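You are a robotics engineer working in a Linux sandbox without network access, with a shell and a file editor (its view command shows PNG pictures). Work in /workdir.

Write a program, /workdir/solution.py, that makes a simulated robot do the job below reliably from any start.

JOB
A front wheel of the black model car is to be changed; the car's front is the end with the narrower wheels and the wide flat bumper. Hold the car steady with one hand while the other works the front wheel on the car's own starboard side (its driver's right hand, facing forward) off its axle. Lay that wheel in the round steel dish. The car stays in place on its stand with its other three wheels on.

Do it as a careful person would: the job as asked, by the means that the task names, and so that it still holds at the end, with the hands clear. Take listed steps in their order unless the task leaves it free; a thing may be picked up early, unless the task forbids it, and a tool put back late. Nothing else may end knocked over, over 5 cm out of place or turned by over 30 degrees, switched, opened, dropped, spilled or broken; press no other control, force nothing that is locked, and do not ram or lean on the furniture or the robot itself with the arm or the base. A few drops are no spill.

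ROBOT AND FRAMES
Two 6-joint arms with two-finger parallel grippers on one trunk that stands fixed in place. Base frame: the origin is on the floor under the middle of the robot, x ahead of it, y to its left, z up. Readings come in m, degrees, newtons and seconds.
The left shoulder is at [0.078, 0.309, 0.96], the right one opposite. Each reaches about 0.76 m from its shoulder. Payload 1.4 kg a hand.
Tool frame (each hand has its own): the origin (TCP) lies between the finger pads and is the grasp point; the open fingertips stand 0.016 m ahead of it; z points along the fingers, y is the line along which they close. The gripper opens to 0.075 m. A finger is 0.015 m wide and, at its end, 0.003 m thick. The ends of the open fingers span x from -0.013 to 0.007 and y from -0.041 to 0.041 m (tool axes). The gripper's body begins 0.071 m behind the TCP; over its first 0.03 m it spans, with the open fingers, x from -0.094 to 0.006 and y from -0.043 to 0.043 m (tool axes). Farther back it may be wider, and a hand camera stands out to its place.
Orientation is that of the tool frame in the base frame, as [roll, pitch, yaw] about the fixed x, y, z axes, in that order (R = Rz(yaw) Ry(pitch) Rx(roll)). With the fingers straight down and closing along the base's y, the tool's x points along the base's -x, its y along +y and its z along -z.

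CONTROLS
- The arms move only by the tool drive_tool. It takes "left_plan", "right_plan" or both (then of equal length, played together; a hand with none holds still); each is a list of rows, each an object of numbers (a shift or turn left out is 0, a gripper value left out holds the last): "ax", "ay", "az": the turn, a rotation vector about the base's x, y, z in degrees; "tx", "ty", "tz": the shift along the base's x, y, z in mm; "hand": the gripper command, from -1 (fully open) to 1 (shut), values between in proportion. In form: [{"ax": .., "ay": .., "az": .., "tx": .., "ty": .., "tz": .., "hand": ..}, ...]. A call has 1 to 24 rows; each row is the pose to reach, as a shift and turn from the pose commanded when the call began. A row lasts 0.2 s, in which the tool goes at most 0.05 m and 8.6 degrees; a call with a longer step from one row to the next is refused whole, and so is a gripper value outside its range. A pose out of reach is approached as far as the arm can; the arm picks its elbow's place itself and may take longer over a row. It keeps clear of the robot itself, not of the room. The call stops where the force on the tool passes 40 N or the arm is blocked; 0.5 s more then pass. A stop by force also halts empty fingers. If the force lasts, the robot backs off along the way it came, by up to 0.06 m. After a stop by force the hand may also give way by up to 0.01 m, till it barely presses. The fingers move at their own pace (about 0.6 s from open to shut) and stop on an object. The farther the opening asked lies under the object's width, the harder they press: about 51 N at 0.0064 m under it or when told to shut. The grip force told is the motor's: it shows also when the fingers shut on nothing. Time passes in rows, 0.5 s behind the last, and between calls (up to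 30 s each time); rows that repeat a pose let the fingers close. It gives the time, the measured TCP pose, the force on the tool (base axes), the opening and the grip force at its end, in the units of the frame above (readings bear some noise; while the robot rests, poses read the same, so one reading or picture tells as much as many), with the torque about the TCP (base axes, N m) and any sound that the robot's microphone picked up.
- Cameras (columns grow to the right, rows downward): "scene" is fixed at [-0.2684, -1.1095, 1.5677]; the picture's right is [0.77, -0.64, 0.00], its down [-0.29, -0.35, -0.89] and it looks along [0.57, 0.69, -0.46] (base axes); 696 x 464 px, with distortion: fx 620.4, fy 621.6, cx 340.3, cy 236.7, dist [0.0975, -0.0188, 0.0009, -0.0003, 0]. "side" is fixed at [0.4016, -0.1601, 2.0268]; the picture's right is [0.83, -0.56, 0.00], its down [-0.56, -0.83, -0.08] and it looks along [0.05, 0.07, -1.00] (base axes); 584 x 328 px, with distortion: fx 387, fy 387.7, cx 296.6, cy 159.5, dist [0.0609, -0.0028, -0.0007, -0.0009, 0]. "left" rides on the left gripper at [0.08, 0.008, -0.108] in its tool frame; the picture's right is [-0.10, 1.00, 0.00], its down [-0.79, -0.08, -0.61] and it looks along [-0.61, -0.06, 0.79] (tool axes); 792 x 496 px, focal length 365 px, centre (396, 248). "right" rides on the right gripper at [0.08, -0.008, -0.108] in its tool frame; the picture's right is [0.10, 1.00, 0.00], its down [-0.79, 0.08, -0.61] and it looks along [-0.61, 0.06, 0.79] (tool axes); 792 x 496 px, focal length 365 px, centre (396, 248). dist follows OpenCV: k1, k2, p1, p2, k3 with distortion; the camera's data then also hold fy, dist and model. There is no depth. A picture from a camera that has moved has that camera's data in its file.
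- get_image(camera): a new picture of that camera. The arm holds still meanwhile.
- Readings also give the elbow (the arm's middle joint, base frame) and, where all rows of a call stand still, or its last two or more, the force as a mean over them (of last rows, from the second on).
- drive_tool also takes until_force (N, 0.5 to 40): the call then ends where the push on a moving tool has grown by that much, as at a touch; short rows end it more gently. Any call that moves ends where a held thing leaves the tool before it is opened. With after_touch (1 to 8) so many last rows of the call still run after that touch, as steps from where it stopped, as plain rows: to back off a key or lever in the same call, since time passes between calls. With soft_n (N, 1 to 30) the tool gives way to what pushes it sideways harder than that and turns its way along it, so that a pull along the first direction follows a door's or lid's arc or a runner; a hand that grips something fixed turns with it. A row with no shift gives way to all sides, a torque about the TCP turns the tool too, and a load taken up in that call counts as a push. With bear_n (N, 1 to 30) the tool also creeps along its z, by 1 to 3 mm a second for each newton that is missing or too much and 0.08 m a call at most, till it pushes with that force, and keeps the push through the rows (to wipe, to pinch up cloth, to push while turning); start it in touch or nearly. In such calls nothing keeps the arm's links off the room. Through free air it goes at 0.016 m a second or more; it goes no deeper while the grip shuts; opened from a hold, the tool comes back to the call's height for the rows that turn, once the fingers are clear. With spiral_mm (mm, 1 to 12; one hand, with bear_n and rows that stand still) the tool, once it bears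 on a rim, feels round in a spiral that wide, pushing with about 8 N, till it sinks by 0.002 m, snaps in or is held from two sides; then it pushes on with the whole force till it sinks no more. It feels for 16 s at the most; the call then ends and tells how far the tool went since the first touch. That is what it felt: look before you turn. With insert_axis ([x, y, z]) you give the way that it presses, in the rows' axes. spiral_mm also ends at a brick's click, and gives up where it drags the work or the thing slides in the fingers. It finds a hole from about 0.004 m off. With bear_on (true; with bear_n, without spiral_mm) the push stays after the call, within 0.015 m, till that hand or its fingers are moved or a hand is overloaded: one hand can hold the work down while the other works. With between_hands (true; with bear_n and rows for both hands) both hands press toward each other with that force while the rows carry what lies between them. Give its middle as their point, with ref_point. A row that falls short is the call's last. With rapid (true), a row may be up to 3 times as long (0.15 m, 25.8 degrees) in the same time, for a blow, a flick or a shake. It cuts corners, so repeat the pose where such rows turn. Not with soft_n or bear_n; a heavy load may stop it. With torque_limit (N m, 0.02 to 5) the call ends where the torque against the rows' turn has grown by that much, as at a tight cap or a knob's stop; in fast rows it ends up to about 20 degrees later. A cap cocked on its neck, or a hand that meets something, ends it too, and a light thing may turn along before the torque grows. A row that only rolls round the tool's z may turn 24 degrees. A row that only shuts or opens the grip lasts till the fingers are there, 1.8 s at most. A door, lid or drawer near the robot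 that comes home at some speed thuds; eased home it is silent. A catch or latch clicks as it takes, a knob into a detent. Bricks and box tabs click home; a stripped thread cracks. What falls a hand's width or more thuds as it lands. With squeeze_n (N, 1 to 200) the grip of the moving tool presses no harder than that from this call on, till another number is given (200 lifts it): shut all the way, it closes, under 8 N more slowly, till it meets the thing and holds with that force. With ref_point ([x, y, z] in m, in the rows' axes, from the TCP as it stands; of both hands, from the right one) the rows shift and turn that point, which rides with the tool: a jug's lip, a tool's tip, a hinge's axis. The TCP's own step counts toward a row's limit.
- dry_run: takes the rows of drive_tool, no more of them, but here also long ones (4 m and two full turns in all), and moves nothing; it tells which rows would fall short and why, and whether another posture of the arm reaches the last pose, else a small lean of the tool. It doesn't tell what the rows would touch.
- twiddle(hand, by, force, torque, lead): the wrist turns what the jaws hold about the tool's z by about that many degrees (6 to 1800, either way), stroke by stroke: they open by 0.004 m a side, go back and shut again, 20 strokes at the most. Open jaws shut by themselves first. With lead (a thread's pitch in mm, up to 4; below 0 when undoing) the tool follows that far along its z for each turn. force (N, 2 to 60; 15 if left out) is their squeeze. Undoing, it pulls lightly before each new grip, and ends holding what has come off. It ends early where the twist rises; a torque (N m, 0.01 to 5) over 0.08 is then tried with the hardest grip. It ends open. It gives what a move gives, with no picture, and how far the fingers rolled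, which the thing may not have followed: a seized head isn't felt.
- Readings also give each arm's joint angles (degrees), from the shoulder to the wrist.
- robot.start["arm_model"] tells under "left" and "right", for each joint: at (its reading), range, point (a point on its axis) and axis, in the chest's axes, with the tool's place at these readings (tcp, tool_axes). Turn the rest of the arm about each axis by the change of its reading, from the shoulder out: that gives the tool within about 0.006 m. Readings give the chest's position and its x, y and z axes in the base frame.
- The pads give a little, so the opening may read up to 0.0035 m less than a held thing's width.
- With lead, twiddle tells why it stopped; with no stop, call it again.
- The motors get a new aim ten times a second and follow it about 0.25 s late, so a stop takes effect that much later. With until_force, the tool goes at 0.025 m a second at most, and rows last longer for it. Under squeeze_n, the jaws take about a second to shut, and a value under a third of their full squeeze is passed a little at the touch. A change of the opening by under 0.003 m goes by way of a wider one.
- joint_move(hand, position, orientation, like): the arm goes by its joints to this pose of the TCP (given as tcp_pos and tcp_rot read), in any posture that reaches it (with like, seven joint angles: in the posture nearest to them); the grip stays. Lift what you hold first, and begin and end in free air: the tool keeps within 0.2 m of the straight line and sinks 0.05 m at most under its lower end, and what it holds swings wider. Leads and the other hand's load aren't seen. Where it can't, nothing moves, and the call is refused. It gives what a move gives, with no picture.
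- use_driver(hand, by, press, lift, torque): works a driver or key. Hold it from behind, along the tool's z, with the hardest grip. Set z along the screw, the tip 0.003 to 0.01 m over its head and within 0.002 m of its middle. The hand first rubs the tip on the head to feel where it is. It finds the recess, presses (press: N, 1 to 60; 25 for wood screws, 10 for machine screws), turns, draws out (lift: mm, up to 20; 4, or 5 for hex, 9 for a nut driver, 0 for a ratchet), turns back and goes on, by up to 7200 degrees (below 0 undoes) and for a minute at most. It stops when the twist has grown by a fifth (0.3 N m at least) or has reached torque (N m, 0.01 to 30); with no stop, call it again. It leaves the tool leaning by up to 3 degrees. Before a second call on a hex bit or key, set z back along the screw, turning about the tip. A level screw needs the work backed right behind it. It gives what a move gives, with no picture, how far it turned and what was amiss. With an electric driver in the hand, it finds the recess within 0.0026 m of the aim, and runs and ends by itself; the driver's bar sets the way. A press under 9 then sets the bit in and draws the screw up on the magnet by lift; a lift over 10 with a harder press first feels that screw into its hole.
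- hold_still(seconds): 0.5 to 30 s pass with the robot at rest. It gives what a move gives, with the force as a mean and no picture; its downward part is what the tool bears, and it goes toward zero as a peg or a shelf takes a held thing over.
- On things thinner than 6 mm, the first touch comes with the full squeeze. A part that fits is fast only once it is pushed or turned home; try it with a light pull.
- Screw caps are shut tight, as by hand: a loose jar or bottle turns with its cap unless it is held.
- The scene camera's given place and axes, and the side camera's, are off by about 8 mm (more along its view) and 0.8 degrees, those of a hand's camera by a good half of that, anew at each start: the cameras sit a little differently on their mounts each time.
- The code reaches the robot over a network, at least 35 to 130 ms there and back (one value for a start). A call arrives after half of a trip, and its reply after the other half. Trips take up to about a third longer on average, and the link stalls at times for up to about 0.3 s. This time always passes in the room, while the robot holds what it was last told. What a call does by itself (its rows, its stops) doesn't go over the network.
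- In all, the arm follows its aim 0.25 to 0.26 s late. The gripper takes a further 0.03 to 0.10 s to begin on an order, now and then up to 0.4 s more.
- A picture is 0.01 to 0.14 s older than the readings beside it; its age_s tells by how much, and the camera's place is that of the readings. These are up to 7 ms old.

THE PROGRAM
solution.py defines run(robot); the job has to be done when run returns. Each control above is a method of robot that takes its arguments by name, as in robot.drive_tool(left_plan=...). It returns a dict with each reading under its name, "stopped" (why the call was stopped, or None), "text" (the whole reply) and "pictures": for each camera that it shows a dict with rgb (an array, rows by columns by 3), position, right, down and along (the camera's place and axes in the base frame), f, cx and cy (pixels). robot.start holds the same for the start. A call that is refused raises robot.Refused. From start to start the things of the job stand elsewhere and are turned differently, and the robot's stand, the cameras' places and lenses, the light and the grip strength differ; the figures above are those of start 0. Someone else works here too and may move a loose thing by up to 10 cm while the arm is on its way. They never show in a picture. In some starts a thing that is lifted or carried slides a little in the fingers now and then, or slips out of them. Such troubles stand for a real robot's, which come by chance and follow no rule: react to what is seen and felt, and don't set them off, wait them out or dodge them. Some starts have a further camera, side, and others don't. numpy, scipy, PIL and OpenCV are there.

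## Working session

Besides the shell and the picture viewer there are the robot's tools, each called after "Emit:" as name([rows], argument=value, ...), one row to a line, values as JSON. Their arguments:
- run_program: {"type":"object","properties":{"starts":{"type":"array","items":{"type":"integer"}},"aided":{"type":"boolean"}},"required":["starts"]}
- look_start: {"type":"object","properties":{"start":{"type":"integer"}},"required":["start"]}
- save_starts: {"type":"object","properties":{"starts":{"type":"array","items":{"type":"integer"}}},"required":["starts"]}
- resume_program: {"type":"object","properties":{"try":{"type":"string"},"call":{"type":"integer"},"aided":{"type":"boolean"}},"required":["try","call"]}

Start 0 reads:
t: 0.0
left_tcp_pos: [0.2766, 0.4417, 1.0117]
left_tcp_rot: [179.2, -0.2, -179.8]
left_contact_force: [0.2, 0.0, 0.7]
left_torque: [-0.02, 0.03, 0.0]
left_width: 0.075
left_gripper_force: 0.1
left_joint angles: [-28.1, 5.4, 0.0, 91.8, 82.6, 90.8, -28.0]
left_elbow: [0.1002, 0.3211, 1.2229]
right_tcp_pos: [0.3052, -0.1366, 1.0144]
right_tcp_rot: [180.0, 0.4, -179.9]
right_contact_force: [-0.6, -0.6, -0.4]
right_torque: [-0.02, 0.0, -0.02]
right_width: 0.075
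right_gripper_force: 0.1
right_joint angles: [29.6, 13.4, 0.0, 81.6, 84.6, 90.2, 29.4]
right_elbow: [0.1309, -0.26, 1.2171]
chest position: [-0.0001, 0.0, 0.9601]
chest axes: [[1.0, -0.0002, 0.0], [0.0002, 1.0, 0.0], [0.0, 0.0, 1.0]]
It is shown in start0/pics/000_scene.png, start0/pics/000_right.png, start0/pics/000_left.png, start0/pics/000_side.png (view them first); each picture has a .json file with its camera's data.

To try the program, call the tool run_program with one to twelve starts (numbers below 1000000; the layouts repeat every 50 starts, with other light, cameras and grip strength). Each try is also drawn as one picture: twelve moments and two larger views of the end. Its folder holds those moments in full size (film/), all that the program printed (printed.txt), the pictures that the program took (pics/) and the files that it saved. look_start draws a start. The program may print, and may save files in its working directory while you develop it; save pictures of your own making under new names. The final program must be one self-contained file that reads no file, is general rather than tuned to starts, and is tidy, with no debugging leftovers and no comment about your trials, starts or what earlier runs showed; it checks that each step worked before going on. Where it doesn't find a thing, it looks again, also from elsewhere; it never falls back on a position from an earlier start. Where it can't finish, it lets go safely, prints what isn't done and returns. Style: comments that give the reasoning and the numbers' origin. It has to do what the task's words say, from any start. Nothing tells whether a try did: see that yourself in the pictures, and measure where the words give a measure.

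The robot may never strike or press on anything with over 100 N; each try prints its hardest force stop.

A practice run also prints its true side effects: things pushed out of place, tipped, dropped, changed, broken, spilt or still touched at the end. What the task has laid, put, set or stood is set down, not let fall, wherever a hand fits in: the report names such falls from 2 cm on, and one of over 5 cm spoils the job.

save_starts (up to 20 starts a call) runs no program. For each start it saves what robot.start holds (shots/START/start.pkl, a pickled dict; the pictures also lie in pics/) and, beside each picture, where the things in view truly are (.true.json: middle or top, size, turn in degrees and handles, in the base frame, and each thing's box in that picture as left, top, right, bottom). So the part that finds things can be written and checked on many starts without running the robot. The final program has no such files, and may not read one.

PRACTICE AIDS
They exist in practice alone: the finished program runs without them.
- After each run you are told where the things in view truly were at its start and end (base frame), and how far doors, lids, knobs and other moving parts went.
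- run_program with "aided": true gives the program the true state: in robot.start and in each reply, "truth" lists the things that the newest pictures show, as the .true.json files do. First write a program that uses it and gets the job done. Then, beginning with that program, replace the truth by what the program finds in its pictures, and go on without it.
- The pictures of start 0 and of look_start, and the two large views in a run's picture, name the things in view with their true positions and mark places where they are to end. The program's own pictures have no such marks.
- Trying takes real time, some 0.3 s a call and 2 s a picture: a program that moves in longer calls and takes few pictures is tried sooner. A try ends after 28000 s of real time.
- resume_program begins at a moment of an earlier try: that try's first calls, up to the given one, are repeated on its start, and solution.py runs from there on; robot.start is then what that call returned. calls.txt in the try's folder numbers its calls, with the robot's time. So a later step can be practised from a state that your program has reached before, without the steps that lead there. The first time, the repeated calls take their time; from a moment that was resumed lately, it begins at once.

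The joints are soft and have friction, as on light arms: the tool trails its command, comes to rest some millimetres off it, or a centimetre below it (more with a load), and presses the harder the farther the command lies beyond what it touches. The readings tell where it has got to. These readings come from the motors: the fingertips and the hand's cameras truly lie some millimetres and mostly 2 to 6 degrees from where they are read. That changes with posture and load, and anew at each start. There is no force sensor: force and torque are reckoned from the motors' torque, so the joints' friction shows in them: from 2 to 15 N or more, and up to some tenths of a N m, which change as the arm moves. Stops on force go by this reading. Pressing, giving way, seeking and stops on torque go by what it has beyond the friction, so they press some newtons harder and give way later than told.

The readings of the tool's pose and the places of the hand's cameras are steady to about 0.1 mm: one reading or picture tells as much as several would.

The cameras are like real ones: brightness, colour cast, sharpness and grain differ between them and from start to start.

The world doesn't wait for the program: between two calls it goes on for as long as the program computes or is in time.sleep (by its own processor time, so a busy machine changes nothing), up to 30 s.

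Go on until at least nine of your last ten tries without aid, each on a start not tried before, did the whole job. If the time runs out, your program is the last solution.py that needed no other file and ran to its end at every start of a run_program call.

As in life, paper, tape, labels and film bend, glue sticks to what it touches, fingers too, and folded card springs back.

```bash
cd /workdir && ls -laR . | head -50 && cat start0/pics/*.json; nproc; free -g; python3 -c "import cv2, numpy, scipy; print(cv2.__version__, numpy.__version__, scipy.__version__)"
```

```text
.:
total 16
drwxr-xr-x  4 agent agent 4096 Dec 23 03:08 .
drwxr-xr-x 22 root  root  4096 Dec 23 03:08 ..
drwxr-xr-x  2 agent agent 4096 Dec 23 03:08 pics
drwxr-xr-x  3 agent agent 4096 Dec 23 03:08 start0

./pics:
total 8
drwxr-xr-x 2 agent agent 4096 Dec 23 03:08 .
drwxr-xr-x 4 agent agent 4096 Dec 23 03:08 ..

./start0:
total 12
drwxr-xr-x 3 agent agent 4096 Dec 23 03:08 .
drwxr-xr-x 4 agent agent 4096 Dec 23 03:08 ..
drwxr-xr-x 2 agent agent 4096 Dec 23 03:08 pics

./start0/pics:
total 2004
drwxr-xr-x 2 agent agent   4096 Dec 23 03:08 .
drwxr-xr-x 3 agent agent   4096 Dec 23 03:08 ..
-rw-r--r-- 1 agent agent    199 Jan  1  1970 000_left.json
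-rw-r--r-- 1 agent agent 602501 Jan  1  1970 000_left.png
-rw-r--r-- 1 agent agent    196 Jan  1  1970 000_right.json
-rw-r--r-- 1 agent agent 634182 Jan  1  1970 000_right.png
-rw-r--r-- 1 agent agent    278 Jan  1  1970 000_scene.json
-rw-r--r-- 1 agent agent 487661 Jan  1  1970 000_scene.png
-rw-r--r-- 1 agent agent    276 Jan  1  1970 000_side.json
-rw-r--r-- 1 agent agent 293228 Jan  1  1970 000_side.png
{"position": [0.1969, 0.4475, 1.1208], "right": [0.0956, 0.9953, 0.0144], "down": [0.7897, -0.0847, 0.6075], "along": [0.6059, -0.0467, -0.7941], "f": 365.0, "cx": 396.0, "cy": 248.0, "age_s": 0.079}{"position": [0.225, -0.146, 1.1219], "right": [-0.0991, 0.9951, -0.0008], "down": [0.783, 0.0785, 0.617], "along": [0.6141, 0.0606, -0.7869], "f": 365.0, "cx": 396.0, "cy": 248.0, "age_s": 0.077}{"position": [-0.2684, -1.1095, 1.5677], "right": [0.7709, -0.6369, 0.0], "down": [-0.2901, -0.3512, -0.8902], "along": [0.567, 0.6863, -0.4555], "f": 620.4, "cx": 340.3, "cy": 236.7, "fy": 621.6, "dist": [0.0975, -0.0188, 0.0009, -0.0003, 0], "model": "radial", "age_s": 0.107}{"position": [0.4016, -0.1601, 2.0268], "right": [0.83, -0.5577, 0.0], "down": [-0.5559, -0.8272, -0.0819], "along": [0.0457, 0.068, -0.9966], "f": 387.0, "cx": 296.6, "cy": 159.5, "fy": 387.7, "dist": [0.0609, -0.0028, -0.0007, -0.0009, 0], "model": "radial", "age_s": 0.096}2
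               total        used        free      shared  buff/cache   available
Mem:               3           0           3           0           0           3
Swap:              0           0           0
4.12.0 2.3.5 1.16.1
```

View /workdir/start0/pics/000_scene.png

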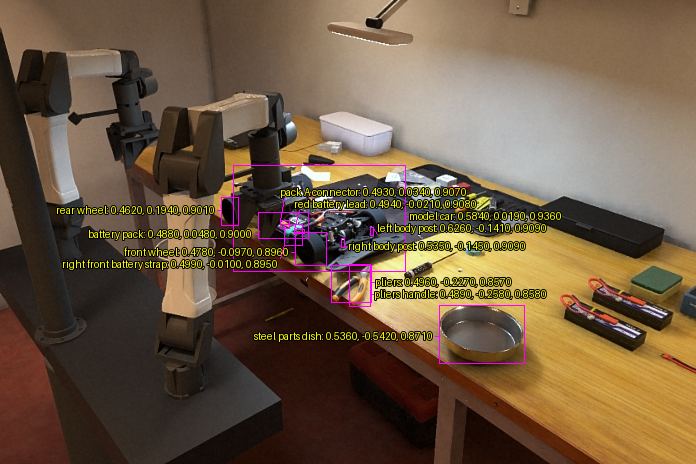

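View /workdir/start0/pics/000_right.png

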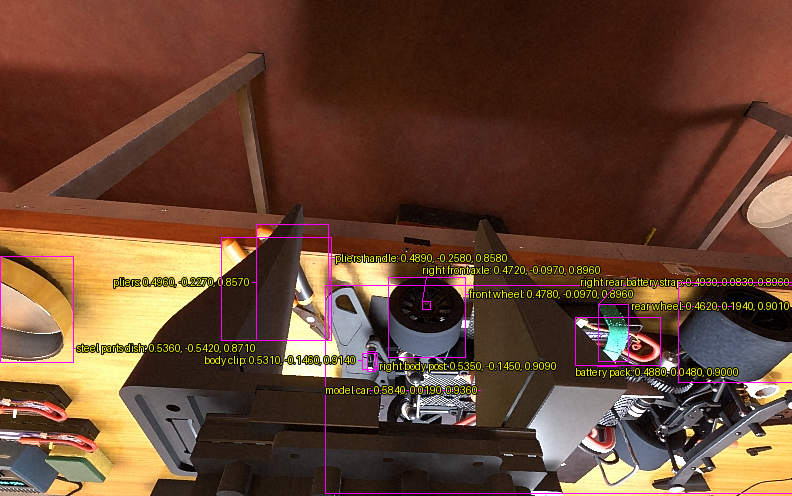

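View /workdir/start0/pics/000_left.png

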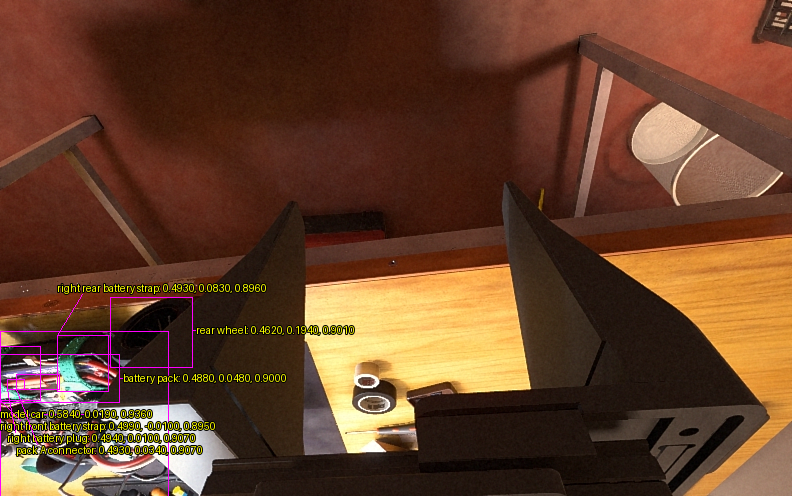

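View /workdir/start0/pics/000_side.png

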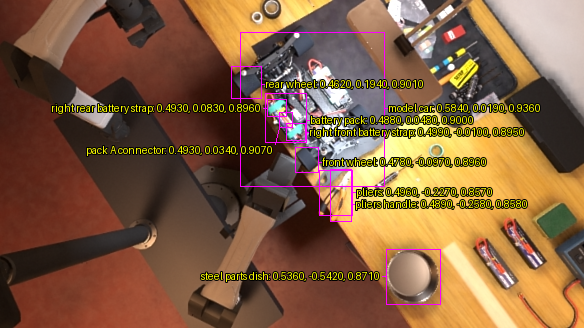

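Emit:
save_starts(starts=[0,1,2,3,4,5,6,7,8,9,10,11,12,13,14,15,16,17,18,19])

```text
shots/0: start.pkl, pics/000_scene.true.json, pics/000_right.true.json, pics/000_left.true.json, pics/000_side.true.json
shots/1: start.pkl, pics/000_scene.true.json, pics/000_right.true.json, pics/000_left.true.json, pics/000_side.true.json
shots/2: start.pkl, pics/000_scene.true.json, pics/000_right.true.json, pics/000_left.true.json, pics/000_side.true.json
shots/3: start.pkl, pics/000_scene.true.json, pics/000_right.true.json, pics/000_left.true.json, pics/000_side.true.json
shots/4: start.pkl, pics/000_scene.true.json, pics/000_right.true.json, pics/000_left.true.json, pics/000_side.true.json
shots/5: start.pkl, pics/000_scene.true.json, pics/000_right.true.json, pics/000_left.true.json, pics/000_side.true.json
shots/6: start.pkl, pics/000_scene.true.json, pics/000_right.true.json, pics/000_left.true.json, pics/000_side.true.json
shots/7: start.pkl, pics/000_scene.true.json, pics/000_right.true.json, pics/000_left.true.json, pics/000_side.true.json
shots/8: start.pkl, pics/000_scene.true.json, pics/000_right.true.json, pics/000_left.true.json, pics/000_side.true.json
shots/9: start.pkl, pics/000_scene.true.json, pics/000_right.true.json, pics/000_left.true.json, pics/000_side.true.json
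shots/10: start.pkl, pics/000_scene.true.json, pics/000_right.true.json, pics/000_left.true.json, pics/000_side.true.json
shots/11: start.pkl, pics/000_scene.true.json, pics/000_right.true.json, pics/000_left.true.json, pics/000_side.true.json
shots/12: start.pkl, pics/000_scene.true.json, pics/000_right.true.json, pics/000_left.true.json, pics/000_side.true.json
shots/13: start.pkl, pics/000_scene.true.json, pics/000_right.true.json, pics/000_left.true.json, pics/000_side.true.json
shots/14: start.pkl, pics/000_scene.true.json, pics/000_right.true.json, pics/000_left.true.json, pics/000_side.true.json
shots/15: start.pkl, pics/000_scene.true.json, pics/000_right.true.json, pics/000_left.true.json, pics/000_side.true.json
shots/16: start.pkl, pics/000_scene.true.json, pics/000_right.true.json, pics/000_left.true.json, pics/000_side.true.json
shots/17: start.pkl, pics/000_scene.true.json, pics/000_right.true.json, pics/000_left.true.json, pics/000_side.true.json
shots/18: start.pkl, pics/000_scene.true.json, pics/000_right.true.json, pics/000_left.true.json, pics/000_side.true.json
shots/19: start.pkl, pics/000_scene.true.json, pics/000_right.true.json, pics/000_left.true.json, pics/000_side.true.json
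```

Emit:
save_starts(starts=[20,21,22,23,24,25,26,27,28,29,30,31,32,33,34,35,36,37,38,39])

```text
shots/20: start.pkl, pics/000_scene.true.json, pics/000_right.true.json, pics/000_left.true.json, pics/000_side.true.json
shots/21: start.pkl, pics/000_scene.true.json, pics/000_right.true.json, pics/000_left.true.json, pics/000_side.true.json
shots/22: start.pkl, pics/000_scene.true.json, pics/000_right.true.json, pics/000_left.true.json, pics/000_side.true.json
shots/23: start.pkl, pics/000_scene.true.json, pics/000_right.true.json, pics/000_left.true.json, pics/000_side.true.json
shots/24: start.pkl, pics/000_scene.true.json, pics/000_right.true.json, pics/000_left.true.json, pics/000_side.true.json
shots/25: start.pkl, pics/000_scene.true.json, pics/000_right.true.json, pics/000_left.true.json, pics/000_side.true.json
shots/26: start.pkl, pics/000_scene.true.json, pics/000_right.true.json, pics/000_left.true.json, pics/000_side.true.json
shots/27: start.pkl, pics/000_scene.true.json, pics/000_right.true.json, pics/000_left.true.json, pics/000_side.true.json
shots/28: start.pkl, pics/000_scene.true.json, pics/000_right.true.json, pics/000_left.true.json, pics/000_side.true.json
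shots/29: start.pkl, pics/000_scene.true.json, pics/000_right.true.json, pics/000_left.true.json, pics/000_side.true.json
shots/30: start.pkl, pics/000_scene.true.json, pics/000_right.true.json, pics/000_left.true.json, pics/000_side.true.json
shots/31: start.pkl, pics/000_scene.true.json, pics/000_right.true.json, pics/000_left.true.json, pics/000_side.true.json
shots/32: start.pkl, pics/000_scene.true.json, pics/000_right.true.json, pics/000_left.true.json, pics/000_side.true.json
shots/33: start.pkl, pics/000_scene.true.json, pics/000_right.true.json, pics/000_left.true.json, pics/000_side.true.json
shots/34: start.pkl, pics/000_scene.true.json, pics/000_right.true.json, pics/000_left.true.json, pics/000_side.true.json
shots/35: start.pkl, pics/000_scene.true.json, pics/000_right.true.json, pics/000_left.true.json, pics/000_side.true.json
shots/36: start.pkl, pics/000_scene.true.json, pics/000_right.true.json, pics/000_left.true.json, pics/000_side.true.json
shots/37: start.pkl, pics/000_scene.true.json, pics/000_right.true.json, pics/000_left.true.json, pics/000_side.true.json
shots/38: start.pkl, pics/000_scene.true.json, pics/000_right.true.json, pics/000_left.true.json, pics/000_side.true.json
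shots/39: start.pkl, pics/000_scene.true.json, pics/000_right.true.json, pics/000_left.true.json, pics/000_side.true.json
```

Emit:
save_starts(starts=[40,41,42,43,44,45,46,47,48,49])

```text
shots/40: start.pkl, pics/000_scene.true.json, pics/000_right.true.json, pics/000_left.true.json, pics/000_side.true.json
shots/41: start.pkl, pics/000_scene.true.json, pics/000_right.true.json, pics/000_left.true.json, pics/000_side.true.json
shots/42: start.pkl, pics/000_scene.true.json, pics/000_right.true.json, pics/000_left.true.json, pics/000_side.true.json
shots/43: start.pkl, pics/000_scene.true.json, pics/000_right.true.json, pics/000_left.true.json, pics/000_side.true.json
shots/44: start.pkl, pics/000_scene.true.json, pics/000_right.true.json, pics/000_left.true.json, pics/000_side.true.json
shots/45: start.pkl, pics/000_scene.true.json, pics/000_right.true.json, pics/000_left.true.json, pics/000_side.true.json
shots/46: start.pkl, pics/000_scene.true.json, pics/000_right.true.json, pics/000_left.true.json, pics/000_side.true.json
shots/47: start.pkl, pics/000_scene.true.json, pics/000_right.true.json, pics/000_left.true.json, pics/000_side.true.json
shots/48: start.pkl, pics/000_scene.true.json, pics/000_right.true.json, pics/000_left.true.json, pics/000_side.true.json
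shots/49: start.pkl, pics/000_scene.true.json, pics/000_right.true.json, pics/000_left.true.json, pics/000_side.true.json
```

```bash
cd /workdir && ls shots/0 shots/0/pics && for f in shots/0/pics/*.true.json; do echo $f; cat $f; echo; done; python3 -c "
import pickle
s=pickle.load(open('shots/0/start.pkl','rb'))
for k,v in s.items():
    if k=='pictures':
        for c,p in v.items(): print(c,{a:(b if a!='rgb' else b.shape) for a,b in p.items()})
    else: print(k,repr(v))
"
```

```text
shots/0:
pics
start.pkl

shots/0/pics:
000_left.json
000_left.png
000_left.true.json
000_right.json
000_right.png
000_right.true.json
000_scene.json
000_scene.png
000_scene.true.json
000_side.json
000_side.png
000_side.true.json
shots/0/pics/000_left.true.json
{"time_s": 0.0, "things": [{"name": "model car", "centre": [0.584, 0.019, 0.936], "size": [0.428, 0.252, 0.122], "yaw": -90.0, "tilt": 0, "foot_top_z": [0.875, 0.997], "box": [0, 331, 168, 496]}, {"name": "right front axle", "centre": [0.472, -0.097, 0.896], "moves": "turns", "axis": [-1.0, -0.06, 0.0], "pivot": [0.472, -0.098, 0.896], "now": -0.0, "shut_open": [0.0, 360.0]}, {"name": "steel parts dish", "centre": [0.536, -0.542, 0.871], "size": [0.15, 0.146, 0.042], "yaw": 64.0, "tilt": 0, "foot_top_z": [0.85, 0.892]}, {"name": "front wheel", "centre": [0.478, -0.097, 0.896], "size": [0.069, 0.069, 0.035], "yaw": -86.0, "tilt": 90, "foot_top_z": [0.862, 0.931]}, {"name": "body clip", "centre": [0.531, -0.146, 0.914], "size": [0.007, 0.002, 0.025], "yaw": -65.0, "tilt": 90, "foot_top_z": [0.913, 0.915]}, {"name": "red battery lead", "centre": [0.494, -0.021, 0.908], "corners": [[0.5, -0.04, 0.913], [0.491, -0.001, 0.907], [0.491, -0.001, 0.907], [0.5, -0.04, 0.913]], "top_z": 0.913}, {"name": "pliers", "centre": [0.496, -0.227,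 0.857], "size": [0.164, 0.037, 0.015], "yaw": -153.0, "tilt": 0, "foot_top_z": [0.85, 0.865]}, {"name": "right body post", "centre": [0.535, -0.145, 0.909], "moves": "turns", "axis": [0.0, 0.0, 1.0], "pivot": [0.535, -0.145, 0.914], "now": -0.0, "shut_open": [-90.0, 90.0]}, {"name": "right front battery strap", "centre": [0.499, -0.01, 0.895], "size": [0.021, 0.059, 0.035], "yaw": -90.0, "tilt": 0, "foot_top_z": [0.878, 0.912], "box": [0, 346, 40, 400]}, {"name": "right battery plug", "centre": [0.494, 0.01, 0.907], "size": [0.014, 0.006, 0.02], "yaw": 3.0, "tilt": 90, "foot_top_z": [0.904, 0.911], "box": [7, 379, 24, 389]}, {"name": "pliers handle", "centre": [0.489, -0.258, 0.858], "moves": "turns", "axis": [0.0, 0.0, 1.0], "pivot": [0.537, -0.216, 0.857], "now": 0.0, "shut_open": [0.0, 32.0]}, {"name": "pack A connector", "centre": [0.493, 0.034, 0.907], "moves": "turns", "axis": [-1.0, -0.06, 0.0], "pivot": [0.491, 0.061, 0.907], "now": -0.0, "shut_open": [0.0, 40.0], "box": [16, 374, 59, 389]}, {"name": "battery pack", "centre": [0.488, 0.048, 0.9], "size": [0.163, 0.06, 0.045], "yaw": -87.0, "tilt": 0, "foot_top_z": [0.878, 0.923], "box": [0, 354, 119, 402]}, {"name": "right rear battery strap", "centre": [0.493, 0.083, 0.896], "size": [0.021, 0.059, 0.036], "yaw": -90.0, "tilt": 0, "foot_top_z": [0.878, 0.914], "box": [57, 335, 108, 391]}, {"name": "rear wheel", "centre": [0.462, 0.194, 0.901], "size": [0.072, 0.072, 0.06], "yaw": -86.0, "tilt": 90, "foot_top_z": [0.865, 0.937], "box": [110, 297, 192, 367]}, {"name": "left body post", "centre": [0.626, -0.141, 0.909], "moves": "turns", "axis": [0.0, 0.0, 1.0], "pivot": [0.626, -0.141, 0.914], "now": -0.0, "shut_open": [-90.0, 90.0]}]}
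shots/0/pics/000_right.true.json
{"time_s": 0.0, "things": [{"name": "model car", "centre": [0.584, 0.019, 0.936], "size": [0.428, 0.252, 0.122], "yaw": -90.0, "tilt": 0, "foot_top_z": [0.875, 0.997], "box": [325, 285, 792, 493]}, {"name": "right front axle", "centre": [0.472, -0.097, 0.896], "moves": "turns", "axis": [-1.0, -0.06, 0.0], "pivot": [0.472, -0.098, 0.896], "now": -0.0, "shut_open": [0.0, 360.0], "box": [422, 301, 430, 309]}, {"name": "steel parts dish", "centre": [0.536, -0.542, 0.871], "size": [0.15, 0.146, 0.042], "yaw": 64.0, "tilt": 0, "foot_top_z": [0.85, 0.892], "box": [0, 256, 73, 362]}, {"name": "front wheel", "centre": [0.478, -0.097, 0.896], "size": [0.069, 0.069, 0.035], "yaw": -86.0, "tilt": 90, "foot_top_z": [0.862, 0.931], "box": [388, 277, 465, 357]}, {"name": "body clip", "centre": [0.531, -0.146, 0.914], "size": [0.007, 0.002, 0.025], "yaw": -65.0, "tilt": 90, "foot_top_z": [0.913, 0.915], "box": [362, 353, 377, 369]}, {"name": "red battery lead", "centre": [0.494, -0.021, 0.908], "corners": [[0.5, -0.04, 0.913], [0.491, -0.001, 0.907], [0.491, -0.001, 0.907], [0.5, -0.04, 0.913]], "top_z": 0.913}, {"name": "pliers", "centre": [0.496, -0.227, 0.857], "size": [0.164, 0.037, 0.015], "yaw": -153.0, "tilt": 0, "foot_top_z": [0.85, 0.865], "box": [256, 224, 328, 340]}, {"name": "right body post", "centre": [0.535, -0.145, 0.909], "moves": "turns", "axis": [0.0, 0.0, 1.0], "pivot": [0.535, -0.145, 0.914], "now": -0.0, "shut_open": [-90.0, 90.0], "box": [367, 351, 375, 371]}, {"name": "right front battery strap", "centre": [0.499, -0.01, 0.895], "size": [0.021, 0.059, 0.035], "yaw": -90.0, "tilt": 0, "foot_top_z": [0.878, 0.912]}, {"name": "right battery plug", "centre": [0.494, 0.01, 0.907], "size": [0.014, 0.006, 0.02], "yaw": 3.0, "tilt": 90, "foot_top_z":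 [0.904, 0.911]}, {"name": "pliers handle", "centre": [0.489, -0.258, 0.858], "moves": "turns", "axis": [0.0, 0.0, 1.0], "pivot": [0.537, -0.216, 0.857], "now": 0.0, "shut_open": [0.0, 32.0], "box": [221, 237, 331, 340]}, {"name": "pack A connector", "centre": [0.493, 0.034, 0.907], "moves": "turns", "axis": [-1.0, -0.06, 0.0], "pivot": [0.491, 0.061, 0.907], "now": -0.0, "shut_open": [0.0, 40.0]}, {"name": "battery pack", "centre": [0.488, 0.048, 0.9], "size": [0.163, 0.06, 0.045], "yaw": -87.0, "tilt": 0, "foot_top_z": [0.878, 0.923], "box": [575, 317, 660, 365]}, {"name": "right rear battery strap", "centre": [0.493, 0.083, 0.896], "size": [0.021, 0.059, 0.036], "yaw": -90.0, "tilt": 0, "foot_top_z": [0.878, 0.914], "box": [598, 304, 628, 361]}, {"name": "rear wheel", "centre": [0.462, 0.194, 0.901], "size": [0.072, 0.072, 0.06], "yaw": -86.0, "tilt": 90, "foot_top_z": [0.865, 0.937], "box": [678, 282, 792, 382]}, {"name": "left body post", "centre": [0.626, -0.141, 0.909], "moves": "turns", "axis": [0.0, 0.0, 1.0], "pivot": [0.626, -0.141, 0.914], "now": -0.0, "shut_open": [-90.0, 90.0]}]}
shots/0/pics/000_scene.true.json
{"time_s": 0.0, "things": [{"name": "model car", "centre": [0.584, 0.019, 0.936], "size": [0.428, 0.252, 0.122], "yaw": -90.0, "tilt": 0, "foot_top_z": [0.875, 0.997], "box": [233, 165, 405, 271]}, {"name": "right front axle", "centre": [0.472, -0.097, 0.896], "moves": "turns", "axis": [-1.0, -0.06, 0.0], "pivot": [0.472, -0.098, 0.896], "now": -0.0, "shut_open": [0.0, 360.0]}, {"name": "steel parts dish", "centre": [0.536, -0.542, 0.871], "size": [0.15, 0.146, 0.042], "yaw": 64.0, "tilt": 0, "foot_top_z": [0.85, 0.892], "box": [439, 305, 524, 363]}, {"name": "front wheel", "centre": [0.478, -0.097, 0.896], "size": [0.069, 0.069, 0.035], "yaw": -86.0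, "tilt": 90, "foot_top_z": [0.862, 0.931], "box": [295, 232, 326, 265]}, {"name": "body clip", "centre": [0.531, -0.146, 0.914], "size": [0.007, 0.002, 0.025], "yaw": -65.0, "tilt": 90, "foot_top_z": [0.913, 0.915]}, {"name": "red battery lead", "centre": [0.494, -0.021, 0.908], "corners": [[0.5, -0.04, 0.913], [0.491, -0.001, 0.907], [0.491, -0.001, 0.907], [0.5, -0.04, 0.913]], "top_z": 0.913, "box": [294, 229, 304, 233]}, {"name": "pliers", "centre": [0.496, -0.227, 0.857], "size": [0.164, 0.037, 0.015], "yaw": -153.0, "tilt": 0, "foot_top_z": [0.85, 0.865], "box": [331, 265, 371, 302]}, {"name": "right body post", "centre": [0.535, -0.145, 0.909], "moves": "turns", "axis": [0.0, 0.0, 1.0], "pivot": [0.535, -0.145, 0.914], "now": -0.0, "shut_open": [-90.0, 90.0], "box": [341, 238, 344, 247]}, {"name": "right front battery strap", "centre": [0.499, -0.01, 0.895], "size": [0.021, 0.059, 0.035], "yaw": -90.0, "tilt": 0, "foot_top_z": [0.878, 0.912], "box": [284, 224, 302, 245]}, {"name": "right battery plug", "centre": [0.494, 0.01, 0.907], "size": [0.014, 0.006, 0.02], "yaw": 3.0, "tilt": 90, "foot_top_z": [0.904, 0.911]}, {"name": "pliers handle", "centre": [0.489, -0.258, 0.858], "moves": "turns", "axis": [0.0, 0.0, 1.0], "pivot": [0.537, -0.216, 0.857], "now": 0.0, "shut_open": [0.0, 32.0], "box": [349, 264, 370, 306]}, {"name": "pack A connector", "centre": [0.493, 0.034, 0.907], "moves": "turns", "axis": [-1.0, -0.06, 0.0], "pivot": [0.491, 0.061, 0.907], "now": -0.0, "shut_open": [0.0, 40.0], "box": [280, 220, 289, 228]}, {"name": "battery pack", "centre": [0.488, 0.048, 0.9], "size": [0.163, 0.06, 0.045], "yaw": -87.0, "tilt": 0, "foot_top_z": [0.878, 0.923], "box": [258, 212, 308, 238]}, {"name": "right rear battery strap", "centre": [0.493, 0.083, 0.896], "size":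 [0.021, 0.059, 0.036], "yaw": -90.0, "tilt": 0, "foot_top_z": [0.878, 0.914]}, {"name": "rear wheel", "centre": [0.462, 0.194, 0.901], "size": [0.072, 0.072, 0.06], "yaw": -86.0, "tilt": 90, "foot_top_z": [0.865, 0.937], "box": [221, 197, 238, 225]}, {"name": "left body post", "centre": [0.626, -0.141, 0.909], "moves": "turns", "axis": [0.0, 0.0, 1.0], "pivot": [0.626, -0.141, 0.914], "now": -0.0, "shut_open": [-90.0, 90.0], "box": [370, 227, 373, 235]}]}
shots/0/pics/000_side.true.json
{"time_s": 0.0, "things": [{"name": "model car", "centre": [0.584, 0.019, 0.936], "size": [0.428, 0.252, 0.122], "yaw": -90.0, "tilt": 0, "foot_top_z": [0.875, 0.997], "box": [240, 32, 384, 186]}, {"name": "right front axle", "centre": [0.472, -0.097, 0.896], "moves": "turns", "axis": [-1.0, -0.06, 0.0], "pivot": [0.472, -0.098, 0.896], "now": -0.0, "shut_open": [0.0, 360.0]}, {"name": "steel parts dish", "centre": [0.536, -0.542, 0.871], "size": [0.15, 0.146, 0.042], "yaw": 64.0, "tilt": 0, "foot_top_z": [0.85, 0.892], "box": [386, 249, 440, 304]}, {"name": "front wheel", "centre": [0.478, -0.097, 0.896], "size": [0.069, 0.069, 0.035], "yaw": -86.0, "tilt": 90, "foot_top_z": [0.862, 0.931], "box": [295, 147, 318, 172]}, {"name": "body clip", "centre": [0.531, -0.146, 0.914], "size": [0.007, 0.002, 0.025], "yaw": -65.0, "tilt": 90, "foot_top_z": [0.913, 0.915]}, {"name": "red battery lead", "centre": [0.494, -0.021, 0.908], "corners": [[0.5, -0.04, 0.913], [0.491, -0.001, 0.907], [0.491, -0.001, 0.907], [0.5, -0.04, 0.913]], "top_z": 0.913}, {"name": "pliers", "centre": [0.496, -0.227, 0.857], "size": [0.164, 0.037, 0.015], "yaw": -153.0, "tilt": 0, "foot_top_z": [0.85, 0.865], "box": [319, 170, 352, 215]}, {"name": "right body post", "centre": [0.535, -0.145, 0.909], "moves": "turns", "axis":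 [0.0, 0.0, 1.0], "pivot": [0.535, -0.145, 0.914], "now": -0.0, "shut_open": [-90.0, 90.0]}, {"name": "right front battery strap", "centre": [0.499, -0.01, 0.895], "size": [0.021, 0.059, 0.035], "yaw": -90.0, "tilt": 0, "foot_top_z": [0.878, 0.912], "box": [286, 123, 305, 140]}, {"name": "right battery plug", "centre": [0.494, 0.01, 0.907], "size": [0.014, 0.006, 0.02], "yaw": 3.0, "tilt": 90, "foot_top_z": [0.904, 0.911]}, {"name": "pliers handle", "centre": [0.489, -0.258, 0.858], "moves": "turns", "axis": [0.0, 0.0, 1.0], "pivot": [0.537, -0.216, 0.857], "now": 0.0, "shut_open": [0.0, 32.0], "box": [330, 169, 351, 221]}, {"name": "pack A connector", "centre": [0.493, 0.034, 0.907], "moves": "turns", "axis": [-1.0, -0.06, 0.0], "pivot": [0.491, 0.061, 0.907], "now": -0.0, "shut_open": [0.0, 40.0], "box": [279, 112, 292, 127]}, {"name": "battery pack", "centre": [0.488, 0.048, 0.9], "size": [0.163, 0.06, 0.045], "yaw": -87.0, "tilt": 0, "foot_top_z": [0.878, 0.923], "box": [265, 93, 306, 142]}, {"name": "right rear battery strap", "centre": [0.493, 0.083, 0.896], "size": [0.021, 0.059, 0.036], "yaw": -90.0, "tilt": 0, "foot_top_z": [0.878, 0.914], "box": [267, 99, 286, 116]}, {"name": "rear wheel", "centre": [0.462, 0.194, 0.901], "size": [0.072, 0.072, 0.06], "yaw": -86.0, "tilt": 90, "foot_top_z": [0.865, 0.937], "box": [231, 66, 261, 98]}, {"name": "left body post", "centre": [0.626, -0.141, 0.909], "moves": "turns", "axis": [0.0, 0.0, 1.0], "pivot": [0.626, -0.141, 0.914], "now": -0.0, "shut_open": [-90.0, 90.0]}]}
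stopped None
text 't: 0.0\nleft_tcp_pos: [0.2766, 0.4417, 1.0117]\nleft_tcp_rot: [179.2, -0.2, -179.8]\nleft_contact_force: [0.2, 0.0, 0.7]\nleft_torque: [-0.02, 0.03, 0.0]\nleft_width: 0.075\nleft_gripper_force: 0.1\nleft_joint angles: [-28.1, 5.4, 0.0, 91.8, 82.6, 90.8, -28.0]\nleft_elbow: [0.1002, 0.3211, 1.2229]\nright_tcp_pos: [0.3052, -0.1366, 1.0144]\nright_tcp_rot: [180.0, 0.4, -179.9]\nright_contact_force: [-0.6, -0.6, -0.4]\nright_torque: [-0.02, 0.0, -0.02]\nright_width: 0.075\nright_gripper_force: 0.1\nright_joint angles: [29.6, 13.4, 0.0, 81.6, 84.6, 90.2, 29.4]\nright_elbow: [0.1309, -0.26, 1.2171]\nchest position: [-0.0001, 0.0, 0.9601]\nchest axes: [[1.0, -0.0002, 0.0], [0.0002, 1.0, 0.0], [0.0, 0.0, 1.0]]'
t 0.0
left_tcp_pos [0.2766, 0.4417, 1.0117]
left_tcp_rot [179.2, -0.2, -179.8]
left_contact_force [0.2, 0.0, 0.7]
left_torque [-0.02, 0.03, 0.0]
left_width 0.075
left_gripper_force 0.1
left_joint angles [-28.1, 5.4, 0.0, 91.8, 82.6, 90.8, -28.0]
left_elbow [0.1002, 0.3211, 1.2229]
right_tcp_pos [0.3052, -0.1366, 1.0144]
right_tcp_rot [180.0, 0.4, -179.9]
right_contact_force [-0.6, -0.6, -0.4]
right_torque [-0.02, 0.0, -0.02]
right_width 0.075
right_gripper_force 0.1
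right_joint angles [29.6, 13.4, 0.0, 81.6, 84.6, 90.2, 29.4]
right_elbow [0.1309, -0.26, 1.2171]
chest position [-0.0001, 0.0, 0.9601]
chest axes [[1.0, -0.0002, 0.0], [0.0002, 1.0, 0.0], [0.0, 0.0, 1.0]]
scene {'position': array([-0.2684, -1.1095,  1.5677]), 'right': array([ 0.7709, -0.6369,  0.    ]), 'down': array([-0.2901, -0.3512, -0.8902]), 'along': array([ 0.567 ,  0.6863, -0.4555]), 'f': 620.4, 'cx': 340.3, 'cy': 236.7, 'fy': 621.6, 'dist': array([ 0.0975, -0.0188,  0.0009, -0.0003,  0.    ]), 'model': 'radial', 'age_s': 0.107, 'rgb': (464, 696, 3)}
right {'position': array([ 0.225 , -0.146 ,  1.1219]), 'right': array([-9.910e-02,  9.951e-01, -8.000e-04]), 'down': array([0.783 , 0.0785, 0.617 ]), 'along': array([ 0.6141,  0.0606, -0.7869]), 'f': 365.0, 'cx': 396.0, 'cy': 248.0, 'age_s': 0.077, 'rgb': (496, 792, 3)}
left {'position': array([0.1969, 0.4475, 1.1208]), 'right': array([0.0956, 0.9953, 0.0144]), 'down': array([ 0.7897, -0.0847,  0.6075]), 'along': array([ 0.6059, -0.0467, -0.7941]), 'f': 365.0, 'cx': 396.0, 'cy': 248.0, 'age_s': 0.079, 'rgb': (496, 792, 3)}
side {'position': array([ 0.4016, -0.1601,  2.0268]), 'right': array([ 0.83  , -0.5577,  0.    ]), 'down': array([-0.5559, -0.8272, -0.0819]), 'along': array([ 0.0457,  0.068 , -0.9966]), 'f': 387.0, 'cx': 296.6, 'cy': 159.5, 'fy': 387.7, 'dist': array([ 0.0609, -0.0028, -0.0007, -0.0009,  0.    ]), 'model': 'radial', 'age_s': 0.096, 'rgb': (328, 584, 3)}
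arm_model {'left': {'at': [-28.15, 5.43, 0.0, 91.76, 82.58, 90.8, -27.97], 'range': [[-148.0, 173.0], [-88.0, 118.0], [0.0, 0.0], [2.0, 175.0], [-88.0, 88.0], [2.0, 178.0], [-118.0, 118.0]], 'point': [[0.06, 0.3, -0.0409], [0.0776, 0.3094, 0.0], [0.0776, 0.3094, 0.0], [0.0997, 0.3212, 0.2628], [0.3206, 0.4394, 0.2917], [0.3557, 0.4582, 0.2178], [0.3208, 0.4401, 0.1824]], 'axis': [[0.0, 0.0, -1.0], [-0.4717, 0.8817, 0.0], [0.0, 0.0, 0.0], [-0.4717, 0.8817, 0.0], [-0.4717, 0.8817, 0.0], [0.8817, 0.4717, 0.0041], [0.003, -0.0142, 0.9999]], 'slides': [False, False, False, False, False, False, False], 'tcp': [0.2764, 0.4418, 0.0515], 'tool_axes': [[-1.0, -0.0031, 0.0029], [-0.003, 0.9999, 0.0142], [-0.003, 0.0142, -0.9999]]}, 'right': {'at': [29.59, 13.44, 0.0, 81.62, 84.6, 90.25, 29.44], 'range': [[-148.0, 173.0], [-88.0, 118.0], [0.0, 0.0], [2.0, 175.0], [-88.0, 88.0], [2.0, 178.0], [-118.0, 118.0]], 'point': [[0.06, -0.3, -0.0409], [0.0774, -0.2901, 0.0], [0.0774, -0.2901, 0.0], [0.1307, -0.2598, 0.2568], [0.3476, -0.1367, 0.2949], [0.3823, -0.117, 0.2212], [0.3482, -0.1365, 0.1857]], 'axis': [[0.0, 0.0, 1.0], [-0.4938, 0.8696, 0.0], [0.0, 0.0, 0.0], [-0.4938, 0.8696, 0.0], [-0.4938, 0.8696, 0.0], [-0.8696, -0.4938, -0.006], [0.0074, -0.0008, -1.0]], 'slides': [False, False, False, False, False, False, False], 'tcp': [0.3052, -0.1367, 0.0543], 'tool_axes': [[-1.0, -0.0026, -0.0074], [-0.0026, 1.0, -0.0008], [0.0074, -0.0008, -1.0]]}}
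```

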